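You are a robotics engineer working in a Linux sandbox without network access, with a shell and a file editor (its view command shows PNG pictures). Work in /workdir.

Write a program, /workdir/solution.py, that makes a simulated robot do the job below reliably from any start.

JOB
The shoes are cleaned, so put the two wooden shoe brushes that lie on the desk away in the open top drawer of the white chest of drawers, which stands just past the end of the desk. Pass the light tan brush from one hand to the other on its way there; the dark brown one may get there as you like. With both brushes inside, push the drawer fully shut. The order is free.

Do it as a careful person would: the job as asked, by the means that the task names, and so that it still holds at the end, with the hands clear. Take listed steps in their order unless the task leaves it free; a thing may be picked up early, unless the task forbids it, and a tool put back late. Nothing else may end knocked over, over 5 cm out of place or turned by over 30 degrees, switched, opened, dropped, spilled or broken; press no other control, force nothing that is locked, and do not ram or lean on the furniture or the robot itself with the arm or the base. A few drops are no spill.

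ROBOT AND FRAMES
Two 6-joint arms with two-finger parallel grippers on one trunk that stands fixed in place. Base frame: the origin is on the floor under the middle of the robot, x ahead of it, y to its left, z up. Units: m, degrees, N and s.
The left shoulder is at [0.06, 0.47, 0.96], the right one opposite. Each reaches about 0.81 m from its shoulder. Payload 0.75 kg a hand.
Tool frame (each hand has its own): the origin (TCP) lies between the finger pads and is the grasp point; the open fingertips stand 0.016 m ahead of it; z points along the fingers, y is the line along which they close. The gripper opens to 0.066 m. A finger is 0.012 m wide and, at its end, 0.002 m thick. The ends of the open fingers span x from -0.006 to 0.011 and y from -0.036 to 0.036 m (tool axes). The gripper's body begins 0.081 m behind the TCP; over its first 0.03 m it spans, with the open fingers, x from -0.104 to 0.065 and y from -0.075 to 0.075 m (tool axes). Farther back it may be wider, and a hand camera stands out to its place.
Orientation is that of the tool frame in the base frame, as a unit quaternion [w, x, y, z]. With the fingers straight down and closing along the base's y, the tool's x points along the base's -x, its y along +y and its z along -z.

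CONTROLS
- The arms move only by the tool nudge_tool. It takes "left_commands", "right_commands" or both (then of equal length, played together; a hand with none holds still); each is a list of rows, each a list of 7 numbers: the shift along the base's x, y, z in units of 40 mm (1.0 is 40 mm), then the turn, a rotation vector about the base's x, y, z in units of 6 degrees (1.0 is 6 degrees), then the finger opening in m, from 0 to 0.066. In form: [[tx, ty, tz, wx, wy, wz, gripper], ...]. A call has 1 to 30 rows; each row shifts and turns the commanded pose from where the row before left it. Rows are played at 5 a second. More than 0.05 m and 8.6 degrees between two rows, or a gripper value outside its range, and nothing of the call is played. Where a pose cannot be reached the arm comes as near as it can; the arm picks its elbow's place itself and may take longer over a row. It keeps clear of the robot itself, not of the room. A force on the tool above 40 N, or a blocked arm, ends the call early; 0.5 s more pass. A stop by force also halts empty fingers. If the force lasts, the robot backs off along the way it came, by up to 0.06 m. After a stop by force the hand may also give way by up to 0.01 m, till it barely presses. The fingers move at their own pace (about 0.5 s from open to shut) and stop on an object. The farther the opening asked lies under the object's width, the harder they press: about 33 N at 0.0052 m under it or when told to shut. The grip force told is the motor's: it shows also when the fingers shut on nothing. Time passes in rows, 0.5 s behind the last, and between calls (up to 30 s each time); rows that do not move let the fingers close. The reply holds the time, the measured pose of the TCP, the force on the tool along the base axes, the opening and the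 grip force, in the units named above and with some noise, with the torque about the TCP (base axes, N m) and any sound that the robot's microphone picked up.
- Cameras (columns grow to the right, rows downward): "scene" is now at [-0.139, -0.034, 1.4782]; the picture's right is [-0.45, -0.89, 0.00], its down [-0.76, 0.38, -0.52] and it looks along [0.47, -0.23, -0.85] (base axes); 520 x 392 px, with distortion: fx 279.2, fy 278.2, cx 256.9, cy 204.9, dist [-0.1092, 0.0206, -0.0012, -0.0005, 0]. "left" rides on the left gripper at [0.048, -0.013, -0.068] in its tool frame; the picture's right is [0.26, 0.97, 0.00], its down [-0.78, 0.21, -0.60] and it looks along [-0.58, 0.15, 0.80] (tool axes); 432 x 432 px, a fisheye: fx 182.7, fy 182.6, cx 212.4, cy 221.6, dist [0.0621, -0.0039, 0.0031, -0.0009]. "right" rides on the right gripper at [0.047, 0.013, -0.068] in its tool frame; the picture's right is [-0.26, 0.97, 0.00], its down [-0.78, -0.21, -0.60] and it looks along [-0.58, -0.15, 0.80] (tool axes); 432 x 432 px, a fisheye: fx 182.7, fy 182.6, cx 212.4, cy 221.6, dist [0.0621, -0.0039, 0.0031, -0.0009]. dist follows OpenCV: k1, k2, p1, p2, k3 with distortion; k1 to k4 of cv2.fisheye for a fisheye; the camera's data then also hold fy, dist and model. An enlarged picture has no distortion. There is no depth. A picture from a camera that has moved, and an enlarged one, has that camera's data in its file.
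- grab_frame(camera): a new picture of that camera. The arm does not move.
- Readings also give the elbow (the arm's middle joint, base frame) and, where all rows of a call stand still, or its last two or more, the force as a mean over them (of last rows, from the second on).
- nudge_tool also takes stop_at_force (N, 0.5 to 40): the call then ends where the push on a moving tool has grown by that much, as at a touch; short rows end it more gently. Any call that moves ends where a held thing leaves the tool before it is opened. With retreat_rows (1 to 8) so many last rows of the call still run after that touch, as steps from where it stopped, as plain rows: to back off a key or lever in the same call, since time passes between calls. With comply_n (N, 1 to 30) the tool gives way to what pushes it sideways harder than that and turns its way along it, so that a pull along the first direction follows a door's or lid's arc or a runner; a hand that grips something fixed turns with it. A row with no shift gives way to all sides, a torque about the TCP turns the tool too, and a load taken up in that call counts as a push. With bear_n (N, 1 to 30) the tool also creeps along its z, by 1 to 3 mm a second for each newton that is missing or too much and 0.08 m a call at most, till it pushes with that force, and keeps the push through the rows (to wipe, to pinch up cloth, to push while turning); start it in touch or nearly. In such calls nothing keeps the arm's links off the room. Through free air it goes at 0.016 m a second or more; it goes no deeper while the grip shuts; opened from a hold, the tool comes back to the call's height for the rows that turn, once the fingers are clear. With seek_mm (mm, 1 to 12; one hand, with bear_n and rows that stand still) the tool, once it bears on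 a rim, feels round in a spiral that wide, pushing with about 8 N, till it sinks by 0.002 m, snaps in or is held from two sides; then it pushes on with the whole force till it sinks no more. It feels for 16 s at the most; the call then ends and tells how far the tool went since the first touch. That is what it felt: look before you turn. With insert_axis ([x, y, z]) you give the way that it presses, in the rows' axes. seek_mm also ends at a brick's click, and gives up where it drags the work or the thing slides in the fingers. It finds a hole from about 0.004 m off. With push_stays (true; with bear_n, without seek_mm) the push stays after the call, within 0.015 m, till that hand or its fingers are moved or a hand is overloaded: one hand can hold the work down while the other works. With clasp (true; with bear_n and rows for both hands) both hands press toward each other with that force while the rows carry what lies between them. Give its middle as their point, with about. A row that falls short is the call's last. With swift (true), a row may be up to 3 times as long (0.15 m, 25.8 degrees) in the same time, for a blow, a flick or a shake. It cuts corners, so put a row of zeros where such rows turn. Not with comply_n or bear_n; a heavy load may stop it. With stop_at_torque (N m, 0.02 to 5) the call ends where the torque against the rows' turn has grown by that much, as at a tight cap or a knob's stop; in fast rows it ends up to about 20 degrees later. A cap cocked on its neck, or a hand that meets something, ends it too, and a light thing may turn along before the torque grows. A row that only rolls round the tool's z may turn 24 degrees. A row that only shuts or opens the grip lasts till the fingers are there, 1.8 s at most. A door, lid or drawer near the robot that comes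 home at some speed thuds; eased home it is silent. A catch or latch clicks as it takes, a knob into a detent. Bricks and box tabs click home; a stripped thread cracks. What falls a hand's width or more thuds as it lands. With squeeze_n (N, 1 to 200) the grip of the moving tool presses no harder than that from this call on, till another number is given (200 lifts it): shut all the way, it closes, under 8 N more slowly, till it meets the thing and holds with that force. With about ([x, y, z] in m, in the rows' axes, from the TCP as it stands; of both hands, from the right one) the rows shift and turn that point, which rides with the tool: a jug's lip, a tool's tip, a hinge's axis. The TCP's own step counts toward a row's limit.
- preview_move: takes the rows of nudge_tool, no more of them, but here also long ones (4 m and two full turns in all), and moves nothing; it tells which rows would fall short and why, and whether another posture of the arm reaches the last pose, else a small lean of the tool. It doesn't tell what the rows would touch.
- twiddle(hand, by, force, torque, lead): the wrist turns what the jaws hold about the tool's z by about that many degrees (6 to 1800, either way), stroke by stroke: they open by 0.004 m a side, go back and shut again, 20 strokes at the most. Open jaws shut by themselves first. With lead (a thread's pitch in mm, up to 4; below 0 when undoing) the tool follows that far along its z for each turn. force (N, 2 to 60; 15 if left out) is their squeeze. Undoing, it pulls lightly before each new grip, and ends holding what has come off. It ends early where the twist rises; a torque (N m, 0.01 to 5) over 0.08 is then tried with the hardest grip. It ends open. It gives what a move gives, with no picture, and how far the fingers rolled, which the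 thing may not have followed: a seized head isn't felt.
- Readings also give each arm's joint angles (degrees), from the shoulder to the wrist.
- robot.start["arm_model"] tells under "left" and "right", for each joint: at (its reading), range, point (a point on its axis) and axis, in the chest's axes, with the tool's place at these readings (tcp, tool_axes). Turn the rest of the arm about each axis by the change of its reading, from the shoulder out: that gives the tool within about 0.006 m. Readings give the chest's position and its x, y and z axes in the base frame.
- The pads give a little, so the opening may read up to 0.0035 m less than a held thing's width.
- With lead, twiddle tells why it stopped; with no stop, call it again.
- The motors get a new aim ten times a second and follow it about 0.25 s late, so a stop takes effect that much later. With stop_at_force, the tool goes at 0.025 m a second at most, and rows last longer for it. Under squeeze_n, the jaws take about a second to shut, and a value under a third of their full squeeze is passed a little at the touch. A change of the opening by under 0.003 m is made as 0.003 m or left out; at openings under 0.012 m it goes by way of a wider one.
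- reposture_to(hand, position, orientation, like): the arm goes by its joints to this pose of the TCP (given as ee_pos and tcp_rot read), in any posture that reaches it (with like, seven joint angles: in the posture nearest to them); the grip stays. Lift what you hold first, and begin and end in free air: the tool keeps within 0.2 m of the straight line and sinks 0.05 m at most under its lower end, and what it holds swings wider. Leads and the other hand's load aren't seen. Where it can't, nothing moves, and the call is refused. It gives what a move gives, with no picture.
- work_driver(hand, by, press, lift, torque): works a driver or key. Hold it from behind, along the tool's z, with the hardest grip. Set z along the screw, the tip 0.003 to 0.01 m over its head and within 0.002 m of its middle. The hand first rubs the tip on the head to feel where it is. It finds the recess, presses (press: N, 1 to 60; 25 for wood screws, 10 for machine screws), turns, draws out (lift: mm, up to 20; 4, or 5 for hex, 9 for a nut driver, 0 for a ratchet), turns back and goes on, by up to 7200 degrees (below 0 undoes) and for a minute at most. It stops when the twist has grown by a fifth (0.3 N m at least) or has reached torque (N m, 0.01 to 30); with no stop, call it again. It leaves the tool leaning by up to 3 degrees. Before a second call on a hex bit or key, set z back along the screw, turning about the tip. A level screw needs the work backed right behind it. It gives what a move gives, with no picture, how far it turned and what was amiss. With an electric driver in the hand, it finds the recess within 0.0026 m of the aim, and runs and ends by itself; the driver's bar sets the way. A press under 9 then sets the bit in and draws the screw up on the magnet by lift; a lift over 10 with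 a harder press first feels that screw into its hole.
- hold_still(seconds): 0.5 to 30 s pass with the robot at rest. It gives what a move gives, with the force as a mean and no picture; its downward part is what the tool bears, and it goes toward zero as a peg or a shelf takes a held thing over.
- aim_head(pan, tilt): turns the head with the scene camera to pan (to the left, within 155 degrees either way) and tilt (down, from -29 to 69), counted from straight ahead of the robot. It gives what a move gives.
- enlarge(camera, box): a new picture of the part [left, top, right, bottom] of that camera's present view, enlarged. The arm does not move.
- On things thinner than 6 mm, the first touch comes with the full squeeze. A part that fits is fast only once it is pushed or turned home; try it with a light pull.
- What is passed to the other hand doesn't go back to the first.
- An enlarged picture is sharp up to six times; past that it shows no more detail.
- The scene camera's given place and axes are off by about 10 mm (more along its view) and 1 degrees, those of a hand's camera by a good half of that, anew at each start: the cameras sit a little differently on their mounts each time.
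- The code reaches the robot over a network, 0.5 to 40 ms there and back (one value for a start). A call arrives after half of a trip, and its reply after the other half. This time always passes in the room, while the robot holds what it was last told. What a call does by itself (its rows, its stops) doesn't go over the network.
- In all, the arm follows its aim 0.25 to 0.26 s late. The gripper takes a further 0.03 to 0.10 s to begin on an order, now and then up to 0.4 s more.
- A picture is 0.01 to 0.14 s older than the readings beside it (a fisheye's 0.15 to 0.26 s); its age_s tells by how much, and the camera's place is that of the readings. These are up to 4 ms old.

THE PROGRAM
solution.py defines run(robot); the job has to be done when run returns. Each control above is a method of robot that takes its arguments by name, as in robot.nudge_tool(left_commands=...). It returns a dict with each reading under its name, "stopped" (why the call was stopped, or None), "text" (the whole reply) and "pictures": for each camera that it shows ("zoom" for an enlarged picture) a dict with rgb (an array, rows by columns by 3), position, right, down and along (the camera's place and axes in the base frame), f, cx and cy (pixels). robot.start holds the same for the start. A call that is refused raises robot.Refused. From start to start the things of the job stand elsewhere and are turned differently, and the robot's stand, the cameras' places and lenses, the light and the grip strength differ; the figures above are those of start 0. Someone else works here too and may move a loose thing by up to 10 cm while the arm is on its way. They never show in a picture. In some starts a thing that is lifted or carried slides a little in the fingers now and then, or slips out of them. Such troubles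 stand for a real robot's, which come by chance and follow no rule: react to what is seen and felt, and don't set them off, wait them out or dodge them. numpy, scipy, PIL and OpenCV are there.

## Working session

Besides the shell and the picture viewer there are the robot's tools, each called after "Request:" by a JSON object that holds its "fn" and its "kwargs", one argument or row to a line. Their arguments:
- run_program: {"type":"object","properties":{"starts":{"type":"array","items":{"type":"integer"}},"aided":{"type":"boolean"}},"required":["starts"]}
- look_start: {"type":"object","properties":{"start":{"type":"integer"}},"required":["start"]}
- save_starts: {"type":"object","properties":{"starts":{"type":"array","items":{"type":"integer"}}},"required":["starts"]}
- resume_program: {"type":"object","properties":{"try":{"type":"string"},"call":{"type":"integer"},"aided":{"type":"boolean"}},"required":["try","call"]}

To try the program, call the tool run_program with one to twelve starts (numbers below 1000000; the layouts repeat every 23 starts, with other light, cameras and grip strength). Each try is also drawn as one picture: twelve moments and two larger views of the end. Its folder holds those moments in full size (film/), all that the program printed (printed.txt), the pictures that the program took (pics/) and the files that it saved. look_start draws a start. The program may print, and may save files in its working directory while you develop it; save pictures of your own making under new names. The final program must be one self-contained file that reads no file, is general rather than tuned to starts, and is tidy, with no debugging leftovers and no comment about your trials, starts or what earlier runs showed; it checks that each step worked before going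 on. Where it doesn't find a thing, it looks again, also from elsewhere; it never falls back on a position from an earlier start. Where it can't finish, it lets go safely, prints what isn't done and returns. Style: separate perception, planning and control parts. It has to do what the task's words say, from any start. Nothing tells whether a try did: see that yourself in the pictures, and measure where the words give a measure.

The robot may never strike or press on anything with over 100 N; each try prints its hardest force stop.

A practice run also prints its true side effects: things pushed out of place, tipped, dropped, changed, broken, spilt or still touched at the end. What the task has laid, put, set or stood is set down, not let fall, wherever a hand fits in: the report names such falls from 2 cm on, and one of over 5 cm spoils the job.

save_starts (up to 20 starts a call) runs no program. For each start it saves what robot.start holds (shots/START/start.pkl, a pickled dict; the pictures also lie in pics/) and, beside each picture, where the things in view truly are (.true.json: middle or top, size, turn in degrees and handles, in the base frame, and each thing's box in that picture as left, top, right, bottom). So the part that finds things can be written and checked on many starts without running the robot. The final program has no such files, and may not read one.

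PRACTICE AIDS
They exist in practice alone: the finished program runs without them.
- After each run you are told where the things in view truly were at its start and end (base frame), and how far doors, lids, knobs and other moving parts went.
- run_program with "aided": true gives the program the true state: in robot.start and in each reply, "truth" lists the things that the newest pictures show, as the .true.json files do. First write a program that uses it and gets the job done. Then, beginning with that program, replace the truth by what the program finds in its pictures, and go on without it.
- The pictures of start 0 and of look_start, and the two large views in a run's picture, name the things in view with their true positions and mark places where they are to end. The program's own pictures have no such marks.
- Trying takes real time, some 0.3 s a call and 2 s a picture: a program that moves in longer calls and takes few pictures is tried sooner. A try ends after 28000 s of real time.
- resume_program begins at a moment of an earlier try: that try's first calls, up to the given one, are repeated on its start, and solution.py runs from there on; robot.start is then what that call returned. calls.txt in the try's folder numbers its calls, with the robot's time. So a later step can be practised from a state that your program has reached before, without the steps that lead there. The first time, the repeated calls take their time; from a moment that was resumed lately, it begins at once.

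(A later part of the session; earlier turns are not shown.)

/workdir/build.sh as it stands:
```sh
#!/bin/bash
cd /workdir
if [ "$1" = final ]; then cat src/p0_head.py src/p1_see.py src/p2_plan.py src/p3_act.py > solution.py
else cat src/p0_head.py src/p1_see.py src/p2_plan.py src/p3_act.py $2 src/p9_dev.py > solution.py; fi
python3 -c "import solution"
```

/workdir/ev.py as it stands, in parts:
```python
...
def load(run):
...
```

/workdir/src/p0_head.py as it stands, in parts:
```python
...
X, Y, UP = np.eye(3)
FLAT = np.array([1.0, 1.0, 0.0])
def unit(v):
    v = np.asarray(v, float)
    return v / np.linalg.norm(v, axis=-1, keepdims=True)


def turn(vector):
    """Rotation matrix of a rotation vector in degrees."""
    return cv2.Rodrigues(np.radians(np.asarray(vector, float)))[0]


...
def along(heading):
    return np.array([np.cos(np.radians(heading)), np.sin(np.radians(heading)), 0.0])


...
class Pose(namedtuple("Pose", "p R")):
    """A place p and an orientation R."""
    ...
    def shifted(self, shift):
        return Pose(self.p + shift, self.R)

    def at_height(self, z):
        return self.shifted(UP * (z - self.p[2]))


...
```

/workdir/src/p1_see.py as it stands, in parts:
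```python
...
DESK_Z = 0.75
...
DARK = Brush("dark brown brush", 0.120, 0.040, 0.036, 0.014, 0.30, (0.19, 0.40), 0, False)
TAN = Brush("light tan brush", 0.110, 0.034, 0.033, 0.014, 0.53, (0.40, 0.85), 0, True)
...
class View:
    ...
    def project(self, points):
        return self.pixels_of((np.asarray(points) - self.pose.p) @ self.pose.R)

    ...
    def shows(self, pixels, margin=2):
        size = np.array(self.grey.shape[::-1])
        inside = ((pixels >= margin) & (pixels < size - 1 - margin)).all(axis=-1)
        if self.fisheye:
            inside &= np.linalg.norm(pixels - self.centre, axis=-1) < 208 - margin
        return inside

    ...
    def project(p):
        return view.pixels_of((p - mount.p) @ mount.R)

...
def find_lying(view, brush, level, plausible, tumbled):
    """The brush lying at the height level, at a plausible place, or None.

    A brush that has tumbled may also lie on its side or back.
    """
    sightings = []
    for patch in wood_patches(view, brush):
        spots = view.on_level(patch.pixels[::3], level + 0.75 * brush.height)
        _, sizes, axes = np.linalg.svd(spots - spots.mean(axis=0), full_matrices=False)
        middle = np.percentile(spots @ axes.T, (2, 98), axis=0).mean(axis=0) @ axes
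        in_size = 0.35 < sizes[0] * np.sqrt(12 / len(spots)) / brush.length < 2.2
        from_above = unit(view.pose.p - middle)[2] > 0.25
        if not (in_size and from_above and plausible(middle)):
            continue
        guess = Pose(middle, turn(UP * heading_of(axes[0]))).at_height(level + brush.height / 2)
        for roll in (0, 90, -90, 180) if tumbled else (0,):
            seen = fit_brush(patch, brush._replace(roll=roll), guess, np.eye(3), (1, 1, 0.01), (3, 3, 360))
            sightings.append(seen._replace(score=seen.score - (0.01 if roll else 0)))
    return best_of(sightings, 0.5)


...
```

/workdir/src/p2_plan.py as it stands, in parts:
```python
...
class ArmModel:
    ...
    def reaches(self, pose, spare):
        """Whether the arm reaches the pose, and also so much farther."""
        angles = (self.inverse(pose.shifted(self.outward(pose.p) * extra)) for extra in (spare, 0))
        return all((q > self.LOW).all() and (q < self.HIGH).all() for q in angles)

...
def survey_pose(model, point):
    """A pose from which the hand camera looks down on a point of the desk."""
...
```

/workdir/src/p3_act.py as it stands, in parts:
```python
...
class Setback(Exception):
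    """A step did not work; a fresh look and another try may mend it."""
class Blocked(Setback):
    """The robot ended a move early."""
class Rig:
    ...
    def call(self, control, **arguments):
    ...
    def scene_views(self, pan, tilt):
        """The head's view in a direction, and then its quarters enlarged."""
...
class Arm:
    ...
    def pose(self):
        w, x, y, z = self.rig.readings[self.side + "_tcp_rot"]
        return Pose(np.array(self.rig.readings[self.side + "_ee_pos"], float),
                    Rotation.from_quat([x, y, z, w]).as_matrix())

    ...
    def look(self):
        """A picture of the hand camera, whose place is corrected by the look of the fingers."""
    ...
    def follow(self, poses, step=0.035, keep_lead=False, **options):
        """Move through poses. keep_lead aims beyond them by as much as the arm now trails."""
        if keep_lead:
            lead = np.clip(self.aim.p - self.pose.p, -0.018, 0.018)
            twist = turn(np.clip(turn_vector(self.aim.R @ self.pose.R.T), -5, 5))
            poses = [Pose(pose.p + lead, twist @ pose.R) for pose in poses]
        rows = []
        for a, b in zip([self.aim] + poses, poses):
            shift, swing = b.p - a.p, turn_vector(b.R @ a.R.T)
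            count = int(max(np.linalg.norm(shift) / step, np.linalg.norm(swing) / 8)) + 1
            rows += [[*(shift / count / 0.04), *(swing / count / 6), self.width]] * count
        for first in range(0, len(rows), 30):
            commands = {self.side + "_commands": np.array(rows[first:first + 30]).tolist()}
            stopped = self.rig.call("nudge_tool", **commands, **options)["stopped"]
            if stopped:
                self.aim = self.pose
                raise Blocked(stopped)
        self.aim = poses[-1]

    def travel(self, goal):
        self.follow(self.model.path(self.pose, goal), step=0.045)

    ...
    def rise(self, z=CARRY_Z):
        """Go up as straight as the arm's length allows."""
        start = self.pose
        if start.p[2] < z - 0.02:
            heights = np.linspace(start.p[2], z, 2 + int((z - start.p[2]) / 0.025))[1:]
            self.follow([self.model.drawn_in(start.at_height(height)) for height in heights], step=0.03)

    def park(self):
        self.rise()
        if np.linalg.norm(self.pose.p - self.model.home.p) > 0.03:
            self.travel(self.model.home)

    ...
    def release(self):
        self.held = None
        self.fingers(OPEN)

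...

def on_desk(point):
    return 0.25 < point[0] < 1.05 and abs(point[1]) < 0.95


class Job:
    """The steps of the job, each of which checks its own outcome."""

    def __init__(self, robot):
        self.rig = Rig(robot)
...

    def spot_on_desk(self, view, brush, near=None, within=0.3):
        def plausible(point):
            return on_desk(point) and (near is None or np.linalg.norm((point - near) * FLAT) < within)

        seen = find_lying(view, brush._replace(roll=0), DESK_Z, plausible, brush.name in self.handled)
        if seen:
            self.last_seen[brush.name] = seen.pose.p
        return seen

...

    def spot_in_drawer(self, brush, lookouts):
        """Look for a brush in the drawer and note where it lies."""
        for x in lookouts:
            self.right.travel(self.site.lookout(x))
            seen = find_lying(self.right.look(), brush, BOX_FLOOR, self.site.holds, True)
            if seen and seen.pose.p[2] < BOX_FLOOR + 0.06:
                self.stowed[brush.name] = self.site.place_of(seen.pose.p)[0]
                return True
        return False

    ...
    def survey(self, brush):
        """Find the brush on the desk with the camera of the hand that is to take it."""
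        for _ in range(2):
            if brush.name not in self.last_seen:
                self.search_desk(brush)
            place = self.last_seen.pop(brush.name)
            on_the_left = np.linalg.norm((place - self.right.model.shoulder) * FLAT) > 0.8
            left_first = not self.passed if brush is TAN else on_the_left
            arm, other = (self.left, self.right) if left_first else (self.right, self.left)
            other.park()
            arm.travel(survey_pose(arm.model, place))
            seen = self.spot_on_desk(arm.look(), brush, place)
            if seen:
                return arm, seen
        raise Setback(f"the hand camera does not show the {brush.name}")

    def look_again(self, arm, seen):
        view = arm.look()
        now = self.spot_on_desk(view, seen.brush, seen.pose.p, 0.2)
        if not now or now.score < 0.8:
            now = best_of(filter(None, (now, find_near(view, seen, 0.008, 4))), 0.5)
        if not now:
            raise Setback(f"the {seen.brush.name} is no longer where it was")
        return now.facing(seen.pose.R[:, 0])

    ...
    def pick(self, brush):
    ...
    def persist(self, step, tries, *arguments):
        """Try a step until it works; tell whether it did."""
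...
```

View /workdir/v/a.png

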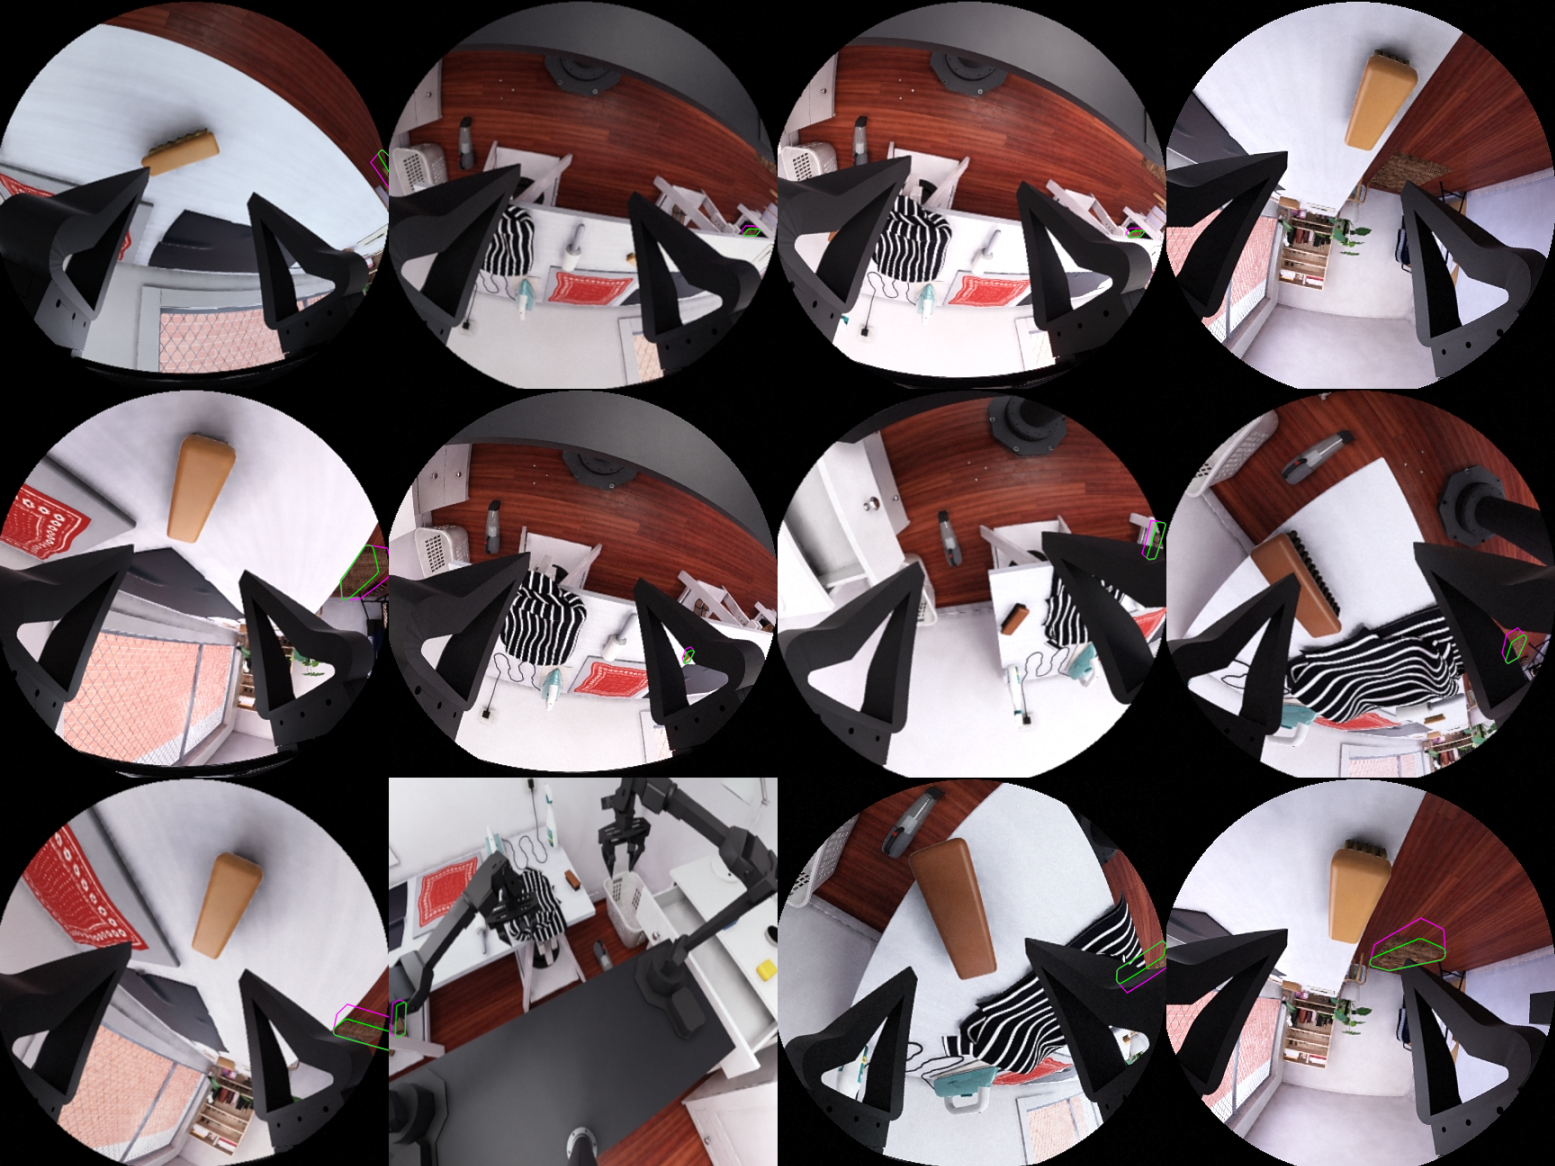

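```bash
cd /workdir && python3 - <<'EOF'
p='src/p1_see.py'; s=open(p).read()
s=s.replace('''        from_above = unit(view.pose.p - middle)[2] > 0.25
        if not (in_size and from_above and plausible(middle)):''','''        in_view = unit(view.pose.p - middle)[2] > 0.25 and view.shows(view.project(middle), 12)
        if not (in_size and in_view and plausible(middle)):''')
open(p,'w').write(s)
p='src/p3_act.py'; s=open(p).read()
old=s[s.index("    def spot_on_desk("):s.index("    def spot_in_drawer(")]
new='''    def spot_on_desk(self, view, brush, plausible):
        seen = find_lying(view, brush._replace(roll=0), DESK_Z, plausible, brush.name in self.handled)
        if seen:
            self.last_seen[brush.name] = seen.pose.p
        return seen

    def search_desk(self, brush, ruled_out):
        """Look over the desk with the head, and then with the hands."""
        def plausible(point):
            return on_desk(point) and not any(near(place, 0.05)(point) for place in ruled_out)

        self.right.park()
        self.left.park()
        for pan, tilt in ((0, 42), (30, 45), (-30, 45)):
            for view in self.rig.scene_views(pan, tilt):
                if self.spot_on_desk(view, brush, plausible):
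                    return
        for arm in (self.left, self.right):
            for heading in (-25, 5, 35):
                outward = along(heading if arm is self.right else -heading)
                arm.travel(survey_pose(arm.model, arm.model.shoulder + 0.6 * outward).shifted(UP * 0.06))
                if self.spot_on_desk(arm.look(), brush, plausible):
                    return
            arm.park()
        raise Setback(f"the {brush.name} is not to be seen on the desk")

'''
s=s.replace(old,new)
s=s.replace('''def on_desk(point):
    return 0.25 < point[0] < 1.05 and abs(point[1]) < 0.95
''','''def on_desk(point):
    return 0.25 < point[0] < 1.05 and abs(point[1]) < 0.95


def near(place, distance):
    """A test for points on the desk within a distance of place."""
    return lambda point: on_desk(point) and np.linalg.norm((point - place) * FLAT) < distance
''')
s=s.replace('''        for _ in range(2):
            if brush.name not in self.last_seen:
                self.search_desk(brush)
            place = self.last_seen.pop(brush.name)
''','''        ruled_out = []
        for _ in range(3):
            if brush.name not in self.last_seen:
                self.search_desk(brush, ruled_out)
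            place = self.last_seen.pop(brush.name)
''')
s=s.replace('''            seen = self.spot_on_desk(arm.look(), brush, place)
            if seen:
                return arm, seen
''','''            seen = self.spot_on_desk(arm.look(), brush, near(place, 0.3))
            if seen:
                return arm, seen
            ruled_out.append(place)
''')
s=s.replace("self.spot_on_desk(view, seen.brush, seen.pose.p, 0.2)","self.spot_on_desk(view, seen.brush, near(seen.pose.p, 0.2))")
open(p,'w').write(s)
EOF
cat > src/x_tumble.py <<'EOF'


def _tumble(job, brush, sign=None):
    job.pick(brush)
    arm = job.left if job.left.held else job.right
    seen, lean = arm.picked_from
    base = Pose(arm.pose.p, arm.pose.R).at_height(0.80)
    axis = along(seen.heading)
    if sign is None or seen.brush.roll:
        want = [-np.sign(seen.brush.roll)] if seen.brush.roll else [1, -1]
    for ang in (62, 55, 48):
        ok = [s for s in want if arm.model.reaches(Pose(base.p, turn(axis * s * ang) @ base.R), 0)]
        if ok: break
    s = (ok or want)[0]
    print('tumble', brush.name[:4], seen.brush.roll, s * ang, bool(ok))
    goal = Pose(base.p, turn(axis * s * ang) @ base.R)
    arm.follow([goal.at_height(0.86), goal], step=0.02)
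    arm.release()
    arm.rise()


_carry = Job.carry_out
def _carry_out(self):
    self.persist(self.let_go, 2)
    for brush in (DARK, TAN):
        for _ in range(TIMES):
            self.persist(lambda: _tumble(self, brush), 3)
    _carry(self)
Job.carry_out = _carry_out
TIMES = 1
EOF
./build.sh dev src/x_tumble.py
```

```text
(no output)
```

Request:
{"fn": "run_program", "kwargs": {
  "starts": [6,9,7],
  "aided": true
}}

```text
start 6: the program ran to its end; ended at 257 s after 177 calls; force stops 0; side effects: none; picture: runs/015_start6/film.png
truly, at the start (base frame, m): horsehair buffing brush middle [0.566, -0.424, 0.768], turned -4.0 degrees; top chest drawer inside top [0.01, -0.901, 0.692], turned 180.0 degrees; crepe suede brush middle [0.587, 0.513, 0.766], turned 139.0 degrees; top chest drawer middle [0.01, -0.841, 0.723], slid to 0.2 (shut 0.0, open 0.343); lint roller middle [0.568, 0.133, 0.776], turned 0.0 degrees
truly, at the end (base frame, m): crepe suede brush middle [0.057, -1.012, 0.708], turned 180.0 degrees; top chest drawer middle [0.01, -1.041, 0.723], slid to -0.0 (shut 0.0, open 0.343)
truly, parts that move: top chest drawer slides from 0 (shut) to 343 (open) mm: 200 at the start, -0 to 231.3 on the way, -0 at the end; lint roller drum turns from 0 (shut) to 360 (open) degrees: 0 at the start, 0 to 0 on the way, 0 at the end; desk lamp switch slides from 0 (shut) to 2 (open) mm: -0 at the start, -0 to -0 on the way, -0 at the end; second chest drawer slides from 0 (shut) to 343 (open) mm: 0 at the start, 0 to 0 on the way, 0 at the end; third chest drawer slides from 0 (shut) to 343 (open) mm: 0 at the start, 0 to 0 on the way, 0 at the end
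plan dark [ 0.564 -0.423  0.759] -6 0 (0, 0, 0) True
tumble dark 0 62 True
plan ligh [0.585 0.517 0.764] -39 0 (40, 0, 0) True
tumble ligh 0 -62 True
plan dark [ 0.553 -0.395  0.756] -6 0 (0, 0, 0) True
plan ligh [0.563 0.494 0.763] -44 0 (40, 0, 0) True
shut at 0.0046
Both brushes are in the drawer and it is shut.

start 9: the program ran to its end; ended at 245 s after 170 calls; force stops 0; side effects: none; picture: runs/015_start9/film.png
truly, at the start (base frame, m): horsehair buffing brush middle [0.561, -0.355, 0.768], turned 74.0 degrees; top chest drawer inside top [0.06, -0.851, 0.692], turned 180.0 degrees; crepe suede brush middle [0.669, 0.561, 0.766], turned -179.0 degrees; top chest drawer middle [0.06, -0.791, 0.723], slid to 0.2 (shut 0.0, open 0.343)
truly, at the end (base frame, m): crepe suede brush middle [0.111, -0.959, 0.708], turned -180.0 degrees; top chest drawer middle [0.06, -0.991, 0.723], slid to -0.0 (shut 0.0, open 0.343)
truly, parts that move: top chest drawer slides from 0 (shut) to 343 (open) mm: 200 at the start, -0 to 231.4 on the way, -0 at the end; lint roller drum turns from 0 (shut) to 360 (open) degrees: 0 at the start, 0 to 0 on the way, 0 at the end; desk lamp switch slides from 0 (shut) to 2 (open) mm: -0 at the start, -0 to -0 on the way, -0 at the end; second chest drawer slides from 0 (shut) to 343 (open) mm: 0 at the start, 0 to 0 on the way, 0 at the end
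plan dark [ 0.559 -0.353  0.765] 70 0 (0, 0, 0) True
tumble dark 0 -62 True
plan ligh [0.659 0.56  0.759] 0 0 (25, 0, 0) True
tumble ligh 0 62 True
plan dark [ 0.597 -0.34   0.764] 71 0 (0, 0, 0) True
plan ligh [0.633 0.574 0.762] 5 0 (25, 0, 0) True
shut at -0.0043
Both brushes are in the drawer and it is shut.

start 7: the program ran to its end; ended at 325 s after 248 calls; force stops 1, the hardest at 40 N; side effects: none; picture: runs/015_start7/film.png
truly, at the start (base frame, m): horsehair buffing brush middle [0.563, -0.373, 0.768], turned 9.0 degrees; top chest drawer inside top [0.06, -0.851, 0.692], turned 180.0 degrees; crepe suede brush middle [0.547, 0.433, 0.766], turned 94.0 degrees; top chest drawer middle [0.06, -0.791, 0.723], slid to 0.2 (shut 0.0, open 0.343); lint roller middle [0.618, 0.183, 0.776], turned 0.0 degrees
truly, at the end (base frame, m): crepe suede brush middle [0.11, -0.958, 0.708], turned -180.0 degrees; top chest drawer middle [0.06, -0.991, 0.723], slid to -0.0 (shut 0.0, open 0.343)
truly, parts that move: top chest drawer slides from 0 (shut) to 343 (open) mm: 200 at the start, -0 to 227.6 on the way, -0 at the end; lint roller drum turns from 0 (shut) to 360 (open) degrees: 0 at the start, 0 to 0 on the way, 0 at the end; desk lamp switch slides from 0 (shut) to 2 (open) mm: -0 at the start, -0 to -0 on the way, -0 at the end; second chest drawer slides from 0 (shut) to 343 (open) mm: 0 at the start, 0 to 0 on the way, 0 at the end
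plan dark [ 0.566 -0.369  0.765] 8 0 (0, 0, 0) True
tumble dark 0 62 True
plan ligh [0.553 0.434 0.771] -85 0 (40, 0, 0) True
tumble ligh 0 62 True
plan dark [ 0.546 -0.335  0.766] 11 0 (0, 0, 0) True
plan ligh [0.597 0.449 0.77 ] -69 0 (40, 0, 0) True
Setback: the light tan brush is not between the fingers
plan ligh [0.597 0.444 0.768] -69 0 (40, 0, 0) True
Setback: the light tan brush is not between the fingers
plan ligh [0.6   0.446 0.77 ] -69 0 (40, 0, 0) True
Setback: the light tan brush is not between the fingers
plan ligh [0.596 0.448 0.766] -69 0 (40, 0, 0) True
Setback: stopped in row 1 (left hand): the force on the tool passed its limit at 40 N (the readings are from after the stop); the commanded pose is now the measured one
plan ligh [0.597 0.444 0.769] -70 0 (40, 0, 0) True
shut at -0.0064
Both brushes are in the drawer and it is shut.
```

```bash
cd /workdir && python3 show.py 015_start7 100 200 | cut -c1-170 | grep -E 'find_|STOP|fingers' | head -60; python3 - <<'EOF'
import pickle
for s in (6,9,7):
    E=pickle.load(open(f'/workdir/runs/015_start{s}/log.pkl','rb'))
    print(s,[(i,o[1][0][:4]) for i,(t,r) in enumerate(E) if 'survey' in t for f,o,c in r.get('found',[]) if o and 'look' in t])
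EOF
```

```text
104 fingers<release<lay_down r n2 d[0 0 0] p[269 -736 718] o65.9 g0 F[0 0 1] q[123 1 26 -52]
108 look<spot_in_drawer<stow find_lying dark r0 [275 -731 712] h-1 pitch0 s0.99 T[270 -731 709] 0
112 look<survey<pick find_lying ligh r0 [597 449 770] h-69 pitch-1 s0.90 T[591 444 767] 109
115 look<look_again<hover find_lying ligh r0 [590 449 765] h-69 pitch-2 s0.91 T[591 444 767] 109
120 look<look_again<straddle find_lying ligh r0 [589 449 764] h-70 pitch-1 s0.91 T[591 444 767] 109
125 look<straddle<pick find_near ligh r0 [590 448 764] h-70 pitch-3 s0.86 T[591 444 767] 109
126 fingers<release<recover r n2 d[0 0 0] p[358 -470 1044] o65.9 g0 F[4 0 -2] q[105 0 87 0]
127 fingers<release<recover l n2 d[0 0 0] p[577 479 830] o65.9 g0 F[-2 0 2] q[71 40 75 -96]
131 look<survey<pick find_lying ligh r0 [597 444 768] h-69 pitch-2 s0.97 T[591 444 767] 109
134 look<look_again<hover find_lying ligh r0 [597 444 768] h-69 pitch-2 s0.96 T[591 444 767] 109
139 look<look_again<straddle find_lying ligh r0 [591 447 765] h-69 pitch-3 s0.92 T[591 444 767] 109
144 look<straddle<pick find_near ligh r0 [590 449 765] h-69 pitch-4 s0.94 T[591 444 767] 109
145 fingers<release<recover r n2 d[0 0 0] p[357 -470 1045] o65.9 g0 F[3 0 0] q[105 0 87 0]
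146 fingers<release<recover l n2 d[0 0 0] p[581 479 917] o65.9 g0 F[-15 -4 -3] q[45 38 103 -72]
149 look<survey<pick find_lying ligh r0 [600 446 770] h-69 pitch-2 s0.93 T[591 444 767] 109
152 look<look_again<hover find_lying ligh r0 [597 445 767] h-69 pitch-2 s0.92 T[591 444 767] 109
157 look<look_again<straddle find_lying ligh r0 [592 447 766] h-69 pitch-3 s0.91 T[591 444 767] 109
162 look<look_again<straddle find_lying ligh r0 [591 448 765] h-69 pitch-2 s0.91 T[591 444 767] 109
167 look<straddle<pick find_near ligh r0 [591 448 764] h-70 pitch-4 s0.91 T[591 444 767] 109
168 fingers<release<recover r n2 d[0 0 0] p[357 -470 1045] o65.9 g0 F[1 1 0] q[105 0 87 0]
169 fingers<release<recover l n2 d[0 0 0] p[579 480 872] o65.9 g0 F[-14 -2 -1] q[41 34 105 -71]
173 look<survey<pick find_lying ligh r0 [596 448 766] h-69 pitch-2 s0.92 T[591 444 767] 109
176 look<look_again<hover find_lying ligh r0 [596 449 765] h-69 pitch-3 s0.96 T[591 444 767] 109
179 steer<straddle<pick l n1 d[-8 -3 0] p[592 481 865] o65.9 g0 F[-3 0 0] q[23 33 112 -63] STOP stopped in row 1 (left hand): the force on the too
180 fingers<release<recover r n2 d[0 0 0] p[358 -470 1046] o65.9 g0 F[4 -1 4] q[105 0 87 0]
181 fingers<release<recover l n2 d[0 0 0] p[592 481 865] o65.9 g0 F[-2 0 0] q[23 33 112 -63]
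185 look<survey<pick find_lying ligh r0 [597 444 769] h-70 pitch-1 s0.85 T[591 444 767] 109
188 look<look_again<hover find_lying ligh r0 [588 449 764] h-70 pitch-1 s0.92 T[591 444 767] 109
193 look<look_again<straddle find_lying ligh r0 [588 449 764] h-69 pitch-2 s0.90 T[591 444 767] 109
197 look<straddle<pick find_near ligh r0 [588 449 763] h-69 pitch-2 s0.85 T[591 444 767] 109
198 fingers<pick<_carry_out l n2 d[0 0 0] p[578 481 770] o32.1 g33 F[-16 -4 6] q[83 50 57 -117]
6 [(10, 'dark'), (35, 'ligh'), (79, 'dark'), (113, 'ligh')]
9 [(10, 'dark'), (38, 'ligh'), (79, 'dark'), (110, 'ligh')]
7 [(10, 'dark'), (35, 'ligh'), (80, 'dark'), (112, 'ligh'), (131, 'ligh'), (149, 'ligh'), (173, 'ligh'), (185, 'ligh')]
```

```bash
cd /workdir && python3 show.py 015_start7 109 198 | cut -c1-140 | grep -v 'find_' | grep -v ' r n' | head -70; python3 - <<'EOF'
import pickle
E=pickle.load(open('/workdir/runs/015_start7/log.pkl','rb'))
for i in (113,116,117,121,122,123,135,140,141,142,179): print(i,E[i][1].get('left_joint angles'),E[i][1]['text'][:200].replace('\n',' | '))
EOF
```

```text
110 travel<survey<pick l n17 d[125 -80 -120] p[486 442 1017] o65.9 g0 F[1 2 6] q[96 17 66 -2]
113 travel<hover<pick l n30 d[100 41 -83] p[584 480 926] o65.9 g0 F[-24 -7 0] q[58 42 92 -81]
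116 steer<straddle<pick l n4 d[-6 -1 -55] p[578 481 859] o65.9 g0 F[18 6 -3] q[69 40 79 -92]
117 steer<straddle<pick l n1 d[0 -1 0] p[576 480 859] o65.9 g0 F[-11 -3 -3] q[69 40 79 -92]
118 steer<straddle<pick l n1 d[2 0 0] p[578 480 862] o65.9 g0 F[-13 -2 -2] q[68 39 80 -92]
121 steer<straddle<pick l n4 d[-1 1 -39] p[581 480 836] o65.9 g0 F[3 1 5] q[70 40 76 -95]
122 steer<straddle<pick l n1 d[-3 0 0] p[577 479 830] o65.9 g0 F[8 3 3] q[71 40 75 -96]
123 steer<straddle<pick l n1 d[1 1 0] p[577 479 830] o65.9 g0 F[-3 -1 2] q[71 40 75 -96]
127 fingers<release<recover l n2 d[0 0 0] p[577 479 830] o65.9 g0 F[-2 0 2] q[71 40 75 -96]
128 rise<recover<_carry_out l n8 d[-1 0 178] p[578 479 1007] o65.9 g0 F[-25 -8 -6] q[25 47 118 -56]
129 travel<survey<pick l n21 d[-47 -28 0] p[578 479 1013] o65.9 g0 F[-15 -6 -1] q[17 50 122 -50]
132 travel<hover<pick l n26 d[55 23 -86] p[579 480 1015] o65.9 g0 F[-11 -5 0] q[16 50 122 -50]
135 steer<straddle<pick l n4 d[6 -5 -50] p[585 477 948] o65.9 g0 F[33 10 0] q[40 40 106 -66]
136 steer<straddle<pick l n1 d[-1 -2 0] p[583 474 950] o65.9 g0 F[-2 0 -5] q[40 39 107 -66]
137 steer<straddle<pick l n1 d[2 1 0] p[584 475 964] o65.9 g0 F[-31 -7 -4] q[37 39 109 -67]
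140 steer<straddle<pick l n5 d[-4 3 -41] p[579 475 911] o65.9 g0 F[27 5 0] q[46 38 102 -72]
141 steer<straddle<pick l n1 d[1 3 0] p[578 478 911] o65.9 g0 F[-11 -3 -5] q[47 38 103 -73]
142 steer<straddle<pick l n1 d[2 0 0] p[580 479 916] o65.9 g0 F[-18 -6 -4] q[46 38 103 -72]
146 fingers<release<recover l n2 d[0 0 0] p[581 479 917] o65.9 g0 F[-15 -4 -3] q[45 38 103 -72]
147 travel<survey<pick l n24 d[-59 -25 176] p[578 479 974] o65.9 g0 F[-18 -6 0] q[18 45 122 -52]
150 travel<hover<pick l n25 d[57 27 -84] p[580 479 971] o65.9 g0 F[-15 -6 -2] q[17 45 122 -51]
153 steer<straddle<pick l n4 d[5 -3 -53] p[583 478 901] o65.9 g0 F[35 9 -2] q[38 35 108 -66]
154 steer<straddle<pick l n1 d[2 -2 0] p[585 477 919] o65.9 g0 F[-32 -7 -3] q[34 35 109 -66]
155 steer<straddle<pick l n1 d[0 -1 0] p[586 476 919] o65.9 g0 F[-33 -7 -2] q[33 36 110 -66]
158 steer<straddle<pick l n1 d[-5 2 -2] p[580 475 900] o65.9 g0 F[33 8 -1] q[36 36 109 -67]
159 steer<straddle<pick l n1 d[0 3 0] p[579 477 898] o65.9 g0 F[21 4 -3] q[37 35 109 -67]
160 steer<straddle<pick l n1 d[1 1 0] p[579 478 898] o65.9 g0 F[13 2 -4] q[37 35 109 -67]
163 steer<straddle<pick l n4 d[0 1 -39] p[582 480 876] o65.9 g0 F[14 2 3] q[40 34 105 -70]
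164 steer<straddle<pick l n1 d[-3 -1 0] p[579 480 870] o65.9 g0 F[7 1 0] q[41 34 104 -71]
165 steer<straddle<pick l n1 d[1 -1 0] p[579 480 872] o65.9 g0 F[-23 -6 -2] q[41 34 105 -71]
169 fingers<release<recover l n2 d[0 0 0] p[579 480 872] o65.9 g0 F[-14 -2 -1] q[41 34 105 -71]
170 rise<recover<_carry_out l n7 d[-16 4 177] p[579 481 916] o65.9 g0 F[-24 -6 4] q[18 39 121 -57]
171 travel<survey<pick l n22 d[-43 -29 0] p[581 479 929] o65.9 g0 F[-13 -5 13] q[13 41 123 -53]
174 travel<hover<pick l n27 d[53 28 -87] p[576 479 900] o65.9 g0 F[-1 0 0] q[11 41 124 -53]
177 steer<straddle<pick l n4 d[9 0 -51] p[577 478 833] o65.9 g0 F[8 2 -7] q[34 34 108 -66]
178 steer<straddle<pick l n1 d[7 1 0] p[592 482 863] o65.9 g0 F[-38 -9 6] q[24 33 112 -64]
179 steer<straddle<pick l n1 d[-8 -3 0] p[592 481 865] o65.9 g0 F[-3 0 0] q[23 33 112 -63] STOP stopped in row 1 (left hand): the force on t
181 fingers<release<recover l n2 d[0 0 0] p[592 481 865] o65.9 g0 F[-2 0 0] q[23 33 112 -63]
182 rise<recover<_carry_out l n3 d[-20 0 65] p[574 479 919] o65.9 g0 F[33 8 -1] q[34 33 113 -64]
183 travel<survey<pick l n17 d[-36 -30 0] p[539 453 925] o65.9 g0 F[20 1 0] q[92 -2 57 0]
186 travel<hover<pick l n28 d[49 24 -84] p[585 475 854] o65.9 g0 F[-18 -6 2] q[81 46 63 -107]
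189 steer<straddle<pick l n4 d[-9 5 -46] p[578 479 810] o65.9 g0 F[-10 -4 4] q[83 48 61 -112]
190 steer<straddle<pick l n1 d[-1 1 -2] p[579 480 810] o65.9 g0 F[3 0 6] q[83 48 60 -112]
191 steer<straddle<pick l n1 d[-2 0 -2] p[575 480 805] o65.9 g0 F[8 2 2] q[84 48 60 -113]
194 steer<straddle<pick l n4 d[2 0 -33] p[572 480 772] o65.9 g0 F[-16 -4 6] q[84 49 58 -115]
195 steer<straddle<pick l n1 d[4 0 -1] p[576 481 771] o65.9 g0 F[-14 -4 6] q[84 50 57 -116]
198 fingers<pick<_carry_out l n2 d[0 0 0] p[578 481 770] o32.1 g33 F[-16 -4 6] q[83 50 57 -117]
113 [-15.8, 44.1, 0.0, 58.2, 41.6, 91.8, -81.1] time_s: 152.9 | left_ee_pos: [0.584, 0.4801, 0.9256] | left_tcp_rot: [0.189, 0.473, 0.799, -0.32] | left_contact_force: [-23.5, -6.9, -0.5] | left_ft_torque: [0.16, 0.04, 0.03] | left_opening: 0.0659 | left_grasp
116 [-15.2, 44.4, 0.0, 69.2, 39.8, 78.8, -91.7] time_s: 155.5 | left_ee_pos: [0.5781, 0.4809, 0.8591] | left_tcp_rot: [0.2, 0.498, 0.798, -0.275] | left_contact_force: [17.5, 6.2, -2.6] | left_ft_torque: [-0.22, 0.15, -0.08] | left_opening: 0.0659 | left_grasp
117 [-15.1, 44.4, 0.0, 69.2, 39.5, 79.1, -91.8] time_s: 156.3 | left_ee_pos: [0.5765, 0.48, 0.8593] | left_tcp_rot: [0.198, 0.502, 0.796, -0.276] | left_contact_force: [-10.9, -3.0, -2.9] | left_ft_torque: [0.01, -0.22, 0.28] | left_opening: 0.0659 | left_gras
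121 [-14.9, 46.5, 0.0, 69.7, 39.7, 75.8, -95.1] time_s: 159.7 | left_ee_pos: [0.581, 0.4803, 0.8355] | left_tcp_rot: [0.205, 0.512, 0.791, -0.264] | left_contact_force: [2.7, 1.4, 4.8] | left_ft_torque: [-0.06, 0.29, -0.23] | left_opening: 0.0659 | left_grasp_
122 [-14.9, 46.6, 0.0, 70.7, 39.8, 75.4, -95.5] time_s: 160.4 | left_ee_pos: [0.577, 0.4793, 0.8301] | left_tcp_rot: [0.202, 0.512, 0.791, -0.268] | left_contact_force: [8.1, 2.6, 2.9] | left_ft_torque: [-0.03, 0.27, -0.23] | left_opening: 0.0659 | left_grasp_
123 [-14.9, 46.6, 0.0, 70.7, 39.8, 75.4, -95.5] time_s: 161.2 | left_ee_pos: [0.5769, 0.4793, 0.8299] | left_tcp_rot: [0.201, 0.512, 0.791, -0.267] | left_contact_force: [-3.3, -0.6, 1.8] | left_ft_torque: [0.16, -0.02, 0.02] | left_opening: 0.0659 | left_gras
135 [-14.2, 51.2, 0.0, 40.3, 39.5, 106.4, -66.3] time_s: 171.7 | left_ee_pos: [0.5853, 0.4768, 0.9476] | left_tcp_rot: [0.105, 0.447, 0.816, -0.351] | left_contact_force: [33.2, 10.0, 0.4] | left_ft_torque: [-0.16, 0.18, -0.13] | left_opening: 0.0659 | left_gra
140 [-13.9, 51.6, 0.0, 46.5, 37.7, 102.5, -72.5] time_s: 175.9 | left_ee_pos: [0.5786, 0.4752, 0.9109] | left_tcp_rot: [0.097, 0.466, 0.806, -0.352] | left_contact_force: [26.6, 5.4, -0.3] | left_ft_torque: [-0.24, 0.21, -0.14] | left_opening: 0.0659 | left_gra
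141 [-14.2, 51.6, 0.0, 46.6, 37.7, 102.6, -72.6] time_s: 176.7 | left_ee_pos: [0.5779, 0.478, 0.9108] | left_tcp_rot: [0.098, 0.464, 0.807, -0.352] | left_contact_force: [-10.6, -3.1, -4.9] | left_ft_torque: [-0.05, -0.28, 0.2] | left_opening: 0.0659 | left_gra
142 [-14.2, 51.5, 0.0, 45.5, 37.7, 102.8, -72.5] time_s: 177.4 | left_ee_pos: [0.5803, 0.4789, 0.9159] | left_tcp_rot: [0.103, 0.468, 0.807, -0.346] | left_contact_force: [-18.5, -5.5, -3.9] | left_ft_torque: [0.03, -0.27, 0.15] | left_opening: 0.0659 | left_gr
179 [-12.2, 67.3, 0.0, 23.2, 33.2, 112.5, -63.2] time_s: 205.5 | left_ee_pos: [0.5917, 0.4813, 0.8648] | left_tcp_rot: [0.021, 0.453, 0.825, -0.338] | left_contact_force: [-3.3, -0.2, 0.1] | left_ft_torque: [-0.18, 0.22, -0.18] | left_opening: 0.0659 | left_gra
```

```bash
cd /workdir && python3 show.py 015_start7 0 112 | cut -c1-150 | grep -v 'find_' | grep ' l n' ; python3 - <<'EOF'
import pickle,re
E=pickle.load(open('/workdir/runs/015_start7/log.pkl','rb'))
keys=set(k for t,r in E for k in r); print(keys)
for i,(t,r) in enumerate(E[:115]):
    if 'left_commands' in r.get('kw',{}):
        extra=[l for l in r['text'].split('\n') if not re.match(r'(left_|right_|time_s|chest|head)',l)]
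        if extra: print(i,extra)
EOF
```

```text
2 fingers<release<recover l n2 d[0 0 0] p[396 470 1036] o65.9 g0 F[1 2 2] q[99 0 85 0]
4 travel<park<let_go l n4 d[-36 50 13] p[362 522 1046] o65.9 g0 F[14 0 3] q[103 0 87 -10]
33 travel<survey<pick l n11 d[114 -70 -120] p[474 451 933] o65.9 g0 F[2 1 6] q[109 0 50 0]
36 travel<hover<pick l n30 d[74 16 -81] p[543 464 848] o65.9 g0 F[-17 -5 3] q[82 40 73 -113]
37 travel<hover<pick l n1 d[3 1 -2] p[546 466 847] o65.9 g0 F[-18 -6 3] q[81 42 74 -117]
40 steer<straddle<pick l n3 d[-5 5 -40] p[546 470 812] o65.9 g0 F[4 1 4] q[83 43 69 -122]
41 steer<straddle<pick l n1 d[-4 0 -4] p[540 470 806] o65.9 g0 F[6 1 3] q[85 43 68 -122]
42 steer<straddle<pick l n1 d[2 1 2] p[540 471 805] o65.9 g0 F[-1 0 3] q[85 43 68 -122]
45 steer<straddle<pick l n4 d[2 -3 -36] p[540 471 771] o65.9 g0 F[-16 -4 6] q[84 44 66 -125]
46 steer<straddle<pick l n1 d[2 -3 -2] p[542 469 770] o65.9 g0 F[-14 -3 6] q[84 44 65 -126]
49 fingers<pick<_tumble l n2 d[0 0 0] p[542 468 769] o32.7 g33 F[-12 -2 6] q[84 44 65 -126]
50 rise<pick<_tumble l n7 d[-5 1 162] p[539 466 910] o32.7 g33 F[0 -1 -9] q[79 41 82 -111]
53 _tumble<<lambda><_carry_out l n11 d[-4 -2 -130] p[537 464 869] o32.7 g33 F[14 4 -6] q[110 76 52 -175]
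54 fingers<release<_tumble l n2 d[0 0 0] p[537 464 868] o65.9 g0 F[14 5 -8] q[110 76 51 -175]
55 rise<_tumble<<lambda> l n5 d[-2 -2 130] p[537 466 993] o65.9 g0 F[0 0 -8] q[88 48 74 -125]
57 fingers<release<recover l n2 d[0 0 0] p[537 466 994] o65.9 g0 F[3 0 -7] q[88 48 74 -125]
58 travel<park<let_go l n30 d[-166 49 115] p[378 514 1122] o65.9 g0 F[14 5 9] q[84 17 105 -9]
59 travel<park<let_go l n2 d[-11 7 5] p[368 520 1128] o65.9 g0 F[14 4 8] q[85 14 104 -3]
77 travel<park<survey l n7 d[0 0 0] p[367 523 1130] o65.9 g0 F[14 5 9] q[85 14 105 -3]
110 travel<survey<pick l n17 d[125 -80 -120] p[486 442 1017] o65.9 g0 F[1 2 6] q[96 17 66 -2]
{'stopped in row 4 (right hand)', 'stopped in row 1 (left hand)', 'right_mean force', 'arm_model', 'right_ft_torque', 'stopped', 'right_ee_pos', 'kw', 'left_opening', 'right_contact_force', 'chest position', 'left_grasp_force', "left joints allow a turn about the tool's z of", 'truth', 'chest axes', 'left_elbow', "right joints allow a turn about the tool's z of", 'right_tcp_rot', 'heard', 'left_ft_torque', 'left_mean force', 'left_joint angles', 'time_s', 'right_joint angles', 'left hand out of reach, approached as far as the arm can', 'stops so far', 'head pan, tilt', 'right_grasp_force', 'found', 'right_elbow', 'left_contact_force', 'right_opening', 'stopped in row 20 (right hand)', 'left_tcp_rot', 'left_ee_pos', 'text', 'pictures', 'taken'}
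2 ["left joints allow a turn about the tool's z of: [170.0, -170.0]"]
4 ["left joints allow a turn about the tool's z of: [160.0, -180.0]"]
33 ["left joints allow a turn about the tool's z of: [170.0, -170.0]"]
36 ["left joints allow a turn about the tool's z of: [60.0, -280.0]"]
37 ["left joints allow a turn about the tool's z of: [50.0, -290.0]"]
40 ["left joints allow a turn about the tool's z of: [50.0, -290.0]"]
41 ["left joints allow a turn about the tool's z of: [50.0, -290.0]"]
42 ["left joints allow a turn about the tool's z of: [50.0, -290.0]"]
45 ["left joints allow a turn about the tool's z of: [50.0, -300.0]"]
46 ["left joints allow a turn about the tool's z of: [50.0, -300.0]"]
49 ["left joints allow a turn about the tool's z of: [50.0, -300.0]"]
50 ["left joints allow a turn about the tool's z of: [60.0, -280.0]"]
53 ['left hand out of reach, approached as far as the arm can: row 6 (row 6: joint 6 at its end (1 is at the shoulder); short by 0.004 m and 3.0 degrees)', "left joints allow a turn about the tool's z of: [0.0, -350.0]"]
54 ["left joints allow a turn about the tool's z of: [0.0, -350.0]"]
55 ["left joints allow a turn about the tool's z of: [50.0, -300.0]"]
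57 ["left joints allow a turn about the tool's z of: [50.0, -300.0]"]
58 ["left joints allow a turn about the tool's z of: [160.0, -180.0]"]
59 ["left joints allow a turn about the tool's z of: [170.0, -170.0]"]
77 ["left joints allow a turn about the tool's z of: [170.0, -170.0]"]
110 ["left joints allow a turn about the tool's z of: [170.0, -170.0]"]
113 ["left joints allow a turn about the tool's z of: [90.0, -250.0]"]
```

```bash
cd /workdir && python3 - <<'EOF'
import pickle,re,glob,collections
keys=collections.Counter()
for f in sorted(glob.glob('/workdir/runs/01[1-5]*/log.pkl')):
    E=pickle.load(open(f,'rb'))
    for i,(t,r) in enumerate(E):
        for k in r:
            keys[re.sub(r'\d+','N',k)]+=1
            if 'reach' in k or 'short' in k:
                kw=r.get('kw',{}); n=len(kw.get('left_commands',kw.get('right_commands',[])))
                print(f.split('/')[3],i,t[11:40],n,str(r[k])[:110])
            if k=='heard' and 'thud' in str(r[k]): print(f.split('/')[3],i,t[11:40],r[k])
print([k for k in keys if not re.match('(left|right)_',k)])
EOF
```

```text
015_start7 53 _tumble<<lambda><_carry_out 11 row 6 (row 6: joint 6 at its end (1 is at the shoulder); short by 0.004 m and 3.0 degrees)
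015_start7 129 travel<survey<pick 21 row 1 (row 1: joint 5 at its end (1 is at the shoulder); short by 0.02 m and 5.0 degrees)
015_start7 132 travel<hover<pick 26 row 1 (row 1: joint 5 at its end (1 is at the shoulder); short by 0.011 m and 8.0 degrees)
015_start7 147 travel<survey<pick 24 row 2 (row 2: joint 5 at its end (1 is at the shoulder); short by 0.018 m and 4.0 degrees)
015_start7 150 travel<hover<pick 25 row 1 (row 1: joint 5 at its end (1 is at the shoulder); short by 0.008 m and 8.0 degrees)
015_start7 170 rise<recover<_carry_out 7 row 2 (row 2: joint 2, 5 at its end (1 is at the shoulder); short by 0.024 m and 7.0 degrees)
015_start7 171 travel<survey<pick 22 row 1 (row 1: joint 2, 5 at its end (1 is at the shoulder); short by 0.006 m and 3.0 degrees)
015_start7 174 travel<hover<pick 27 row 1 (row 1: joint 2, 5 at its end (1 is at the shoulder); short by 0.007 m and 7.0 degrees)
['stopped', 'text', 'time_s', 'chest position', 'chest axes', 'head pan, tilt', 'truth', 'pictures', 'arm_model', "right joints allow a turn about the tool's z of", 'kw', "left joints allow a turn about the tool's z of", 'taken', 'found', 'heard', 'stopped in row N (right hand)', 'stops so far', 'stopped in row N (left hand)', 'left hand out of reach, approached as far as the arm can']
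```

```bash
cd /workdir && python3 - <<'EOF'
p='src/p3_act.py'; s=open(p).read()
s=s.replace('''            stopped = self.rig.call("nudge_tool", **commands, **options)["stopped"]
            if stopped:
                self.aim = self.pose
                raise Blocked(stopped)
''','''            reply = self.rig.call("nudge_tool", **commands, **options)
            if reply["stopped"] or "out of reach" in reply["text"]:
                self.aim = self.pose
                raise Blocked(reply["stopped"] or f"the {self.side} hand cannot reach its goal")
''')
open(p,'w').write(s)
p='src/x_tumble.py'; s=open(p).read()
s=s.replace("at_height(0.80)","at_height(0.825)").replace("(62, 55, 48)","(95, 88, 80, 72)").replace("goal.at_height(0.86)","goal.at_height(0.88)")
open(p,'w').write(s)
import pickle,glob,collections
c=collections.Counter()
for f in sorted(glob.glob('/workdir/runs/01[1-5]*/log.pkl')):
    for i,(t,r) in enumerate(pickle.load(open(f,'rb'))):
        if 'heard' in r: c[(t.split(':')[1][:30],str(r['heard'])[:60])]+=1
        if 'taken' in r: tk=r['taken']
print(c,tk)
EOF
./build.sh dev src/x_tumble.py
```

```text
Counter({('feel_towards<shut_drawer', 'click'): 18, ('shut_drawer<_run_code', 'click'): 7, ('feel_towards<shut_drawer<_carr', 'click'): 3}) 
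```

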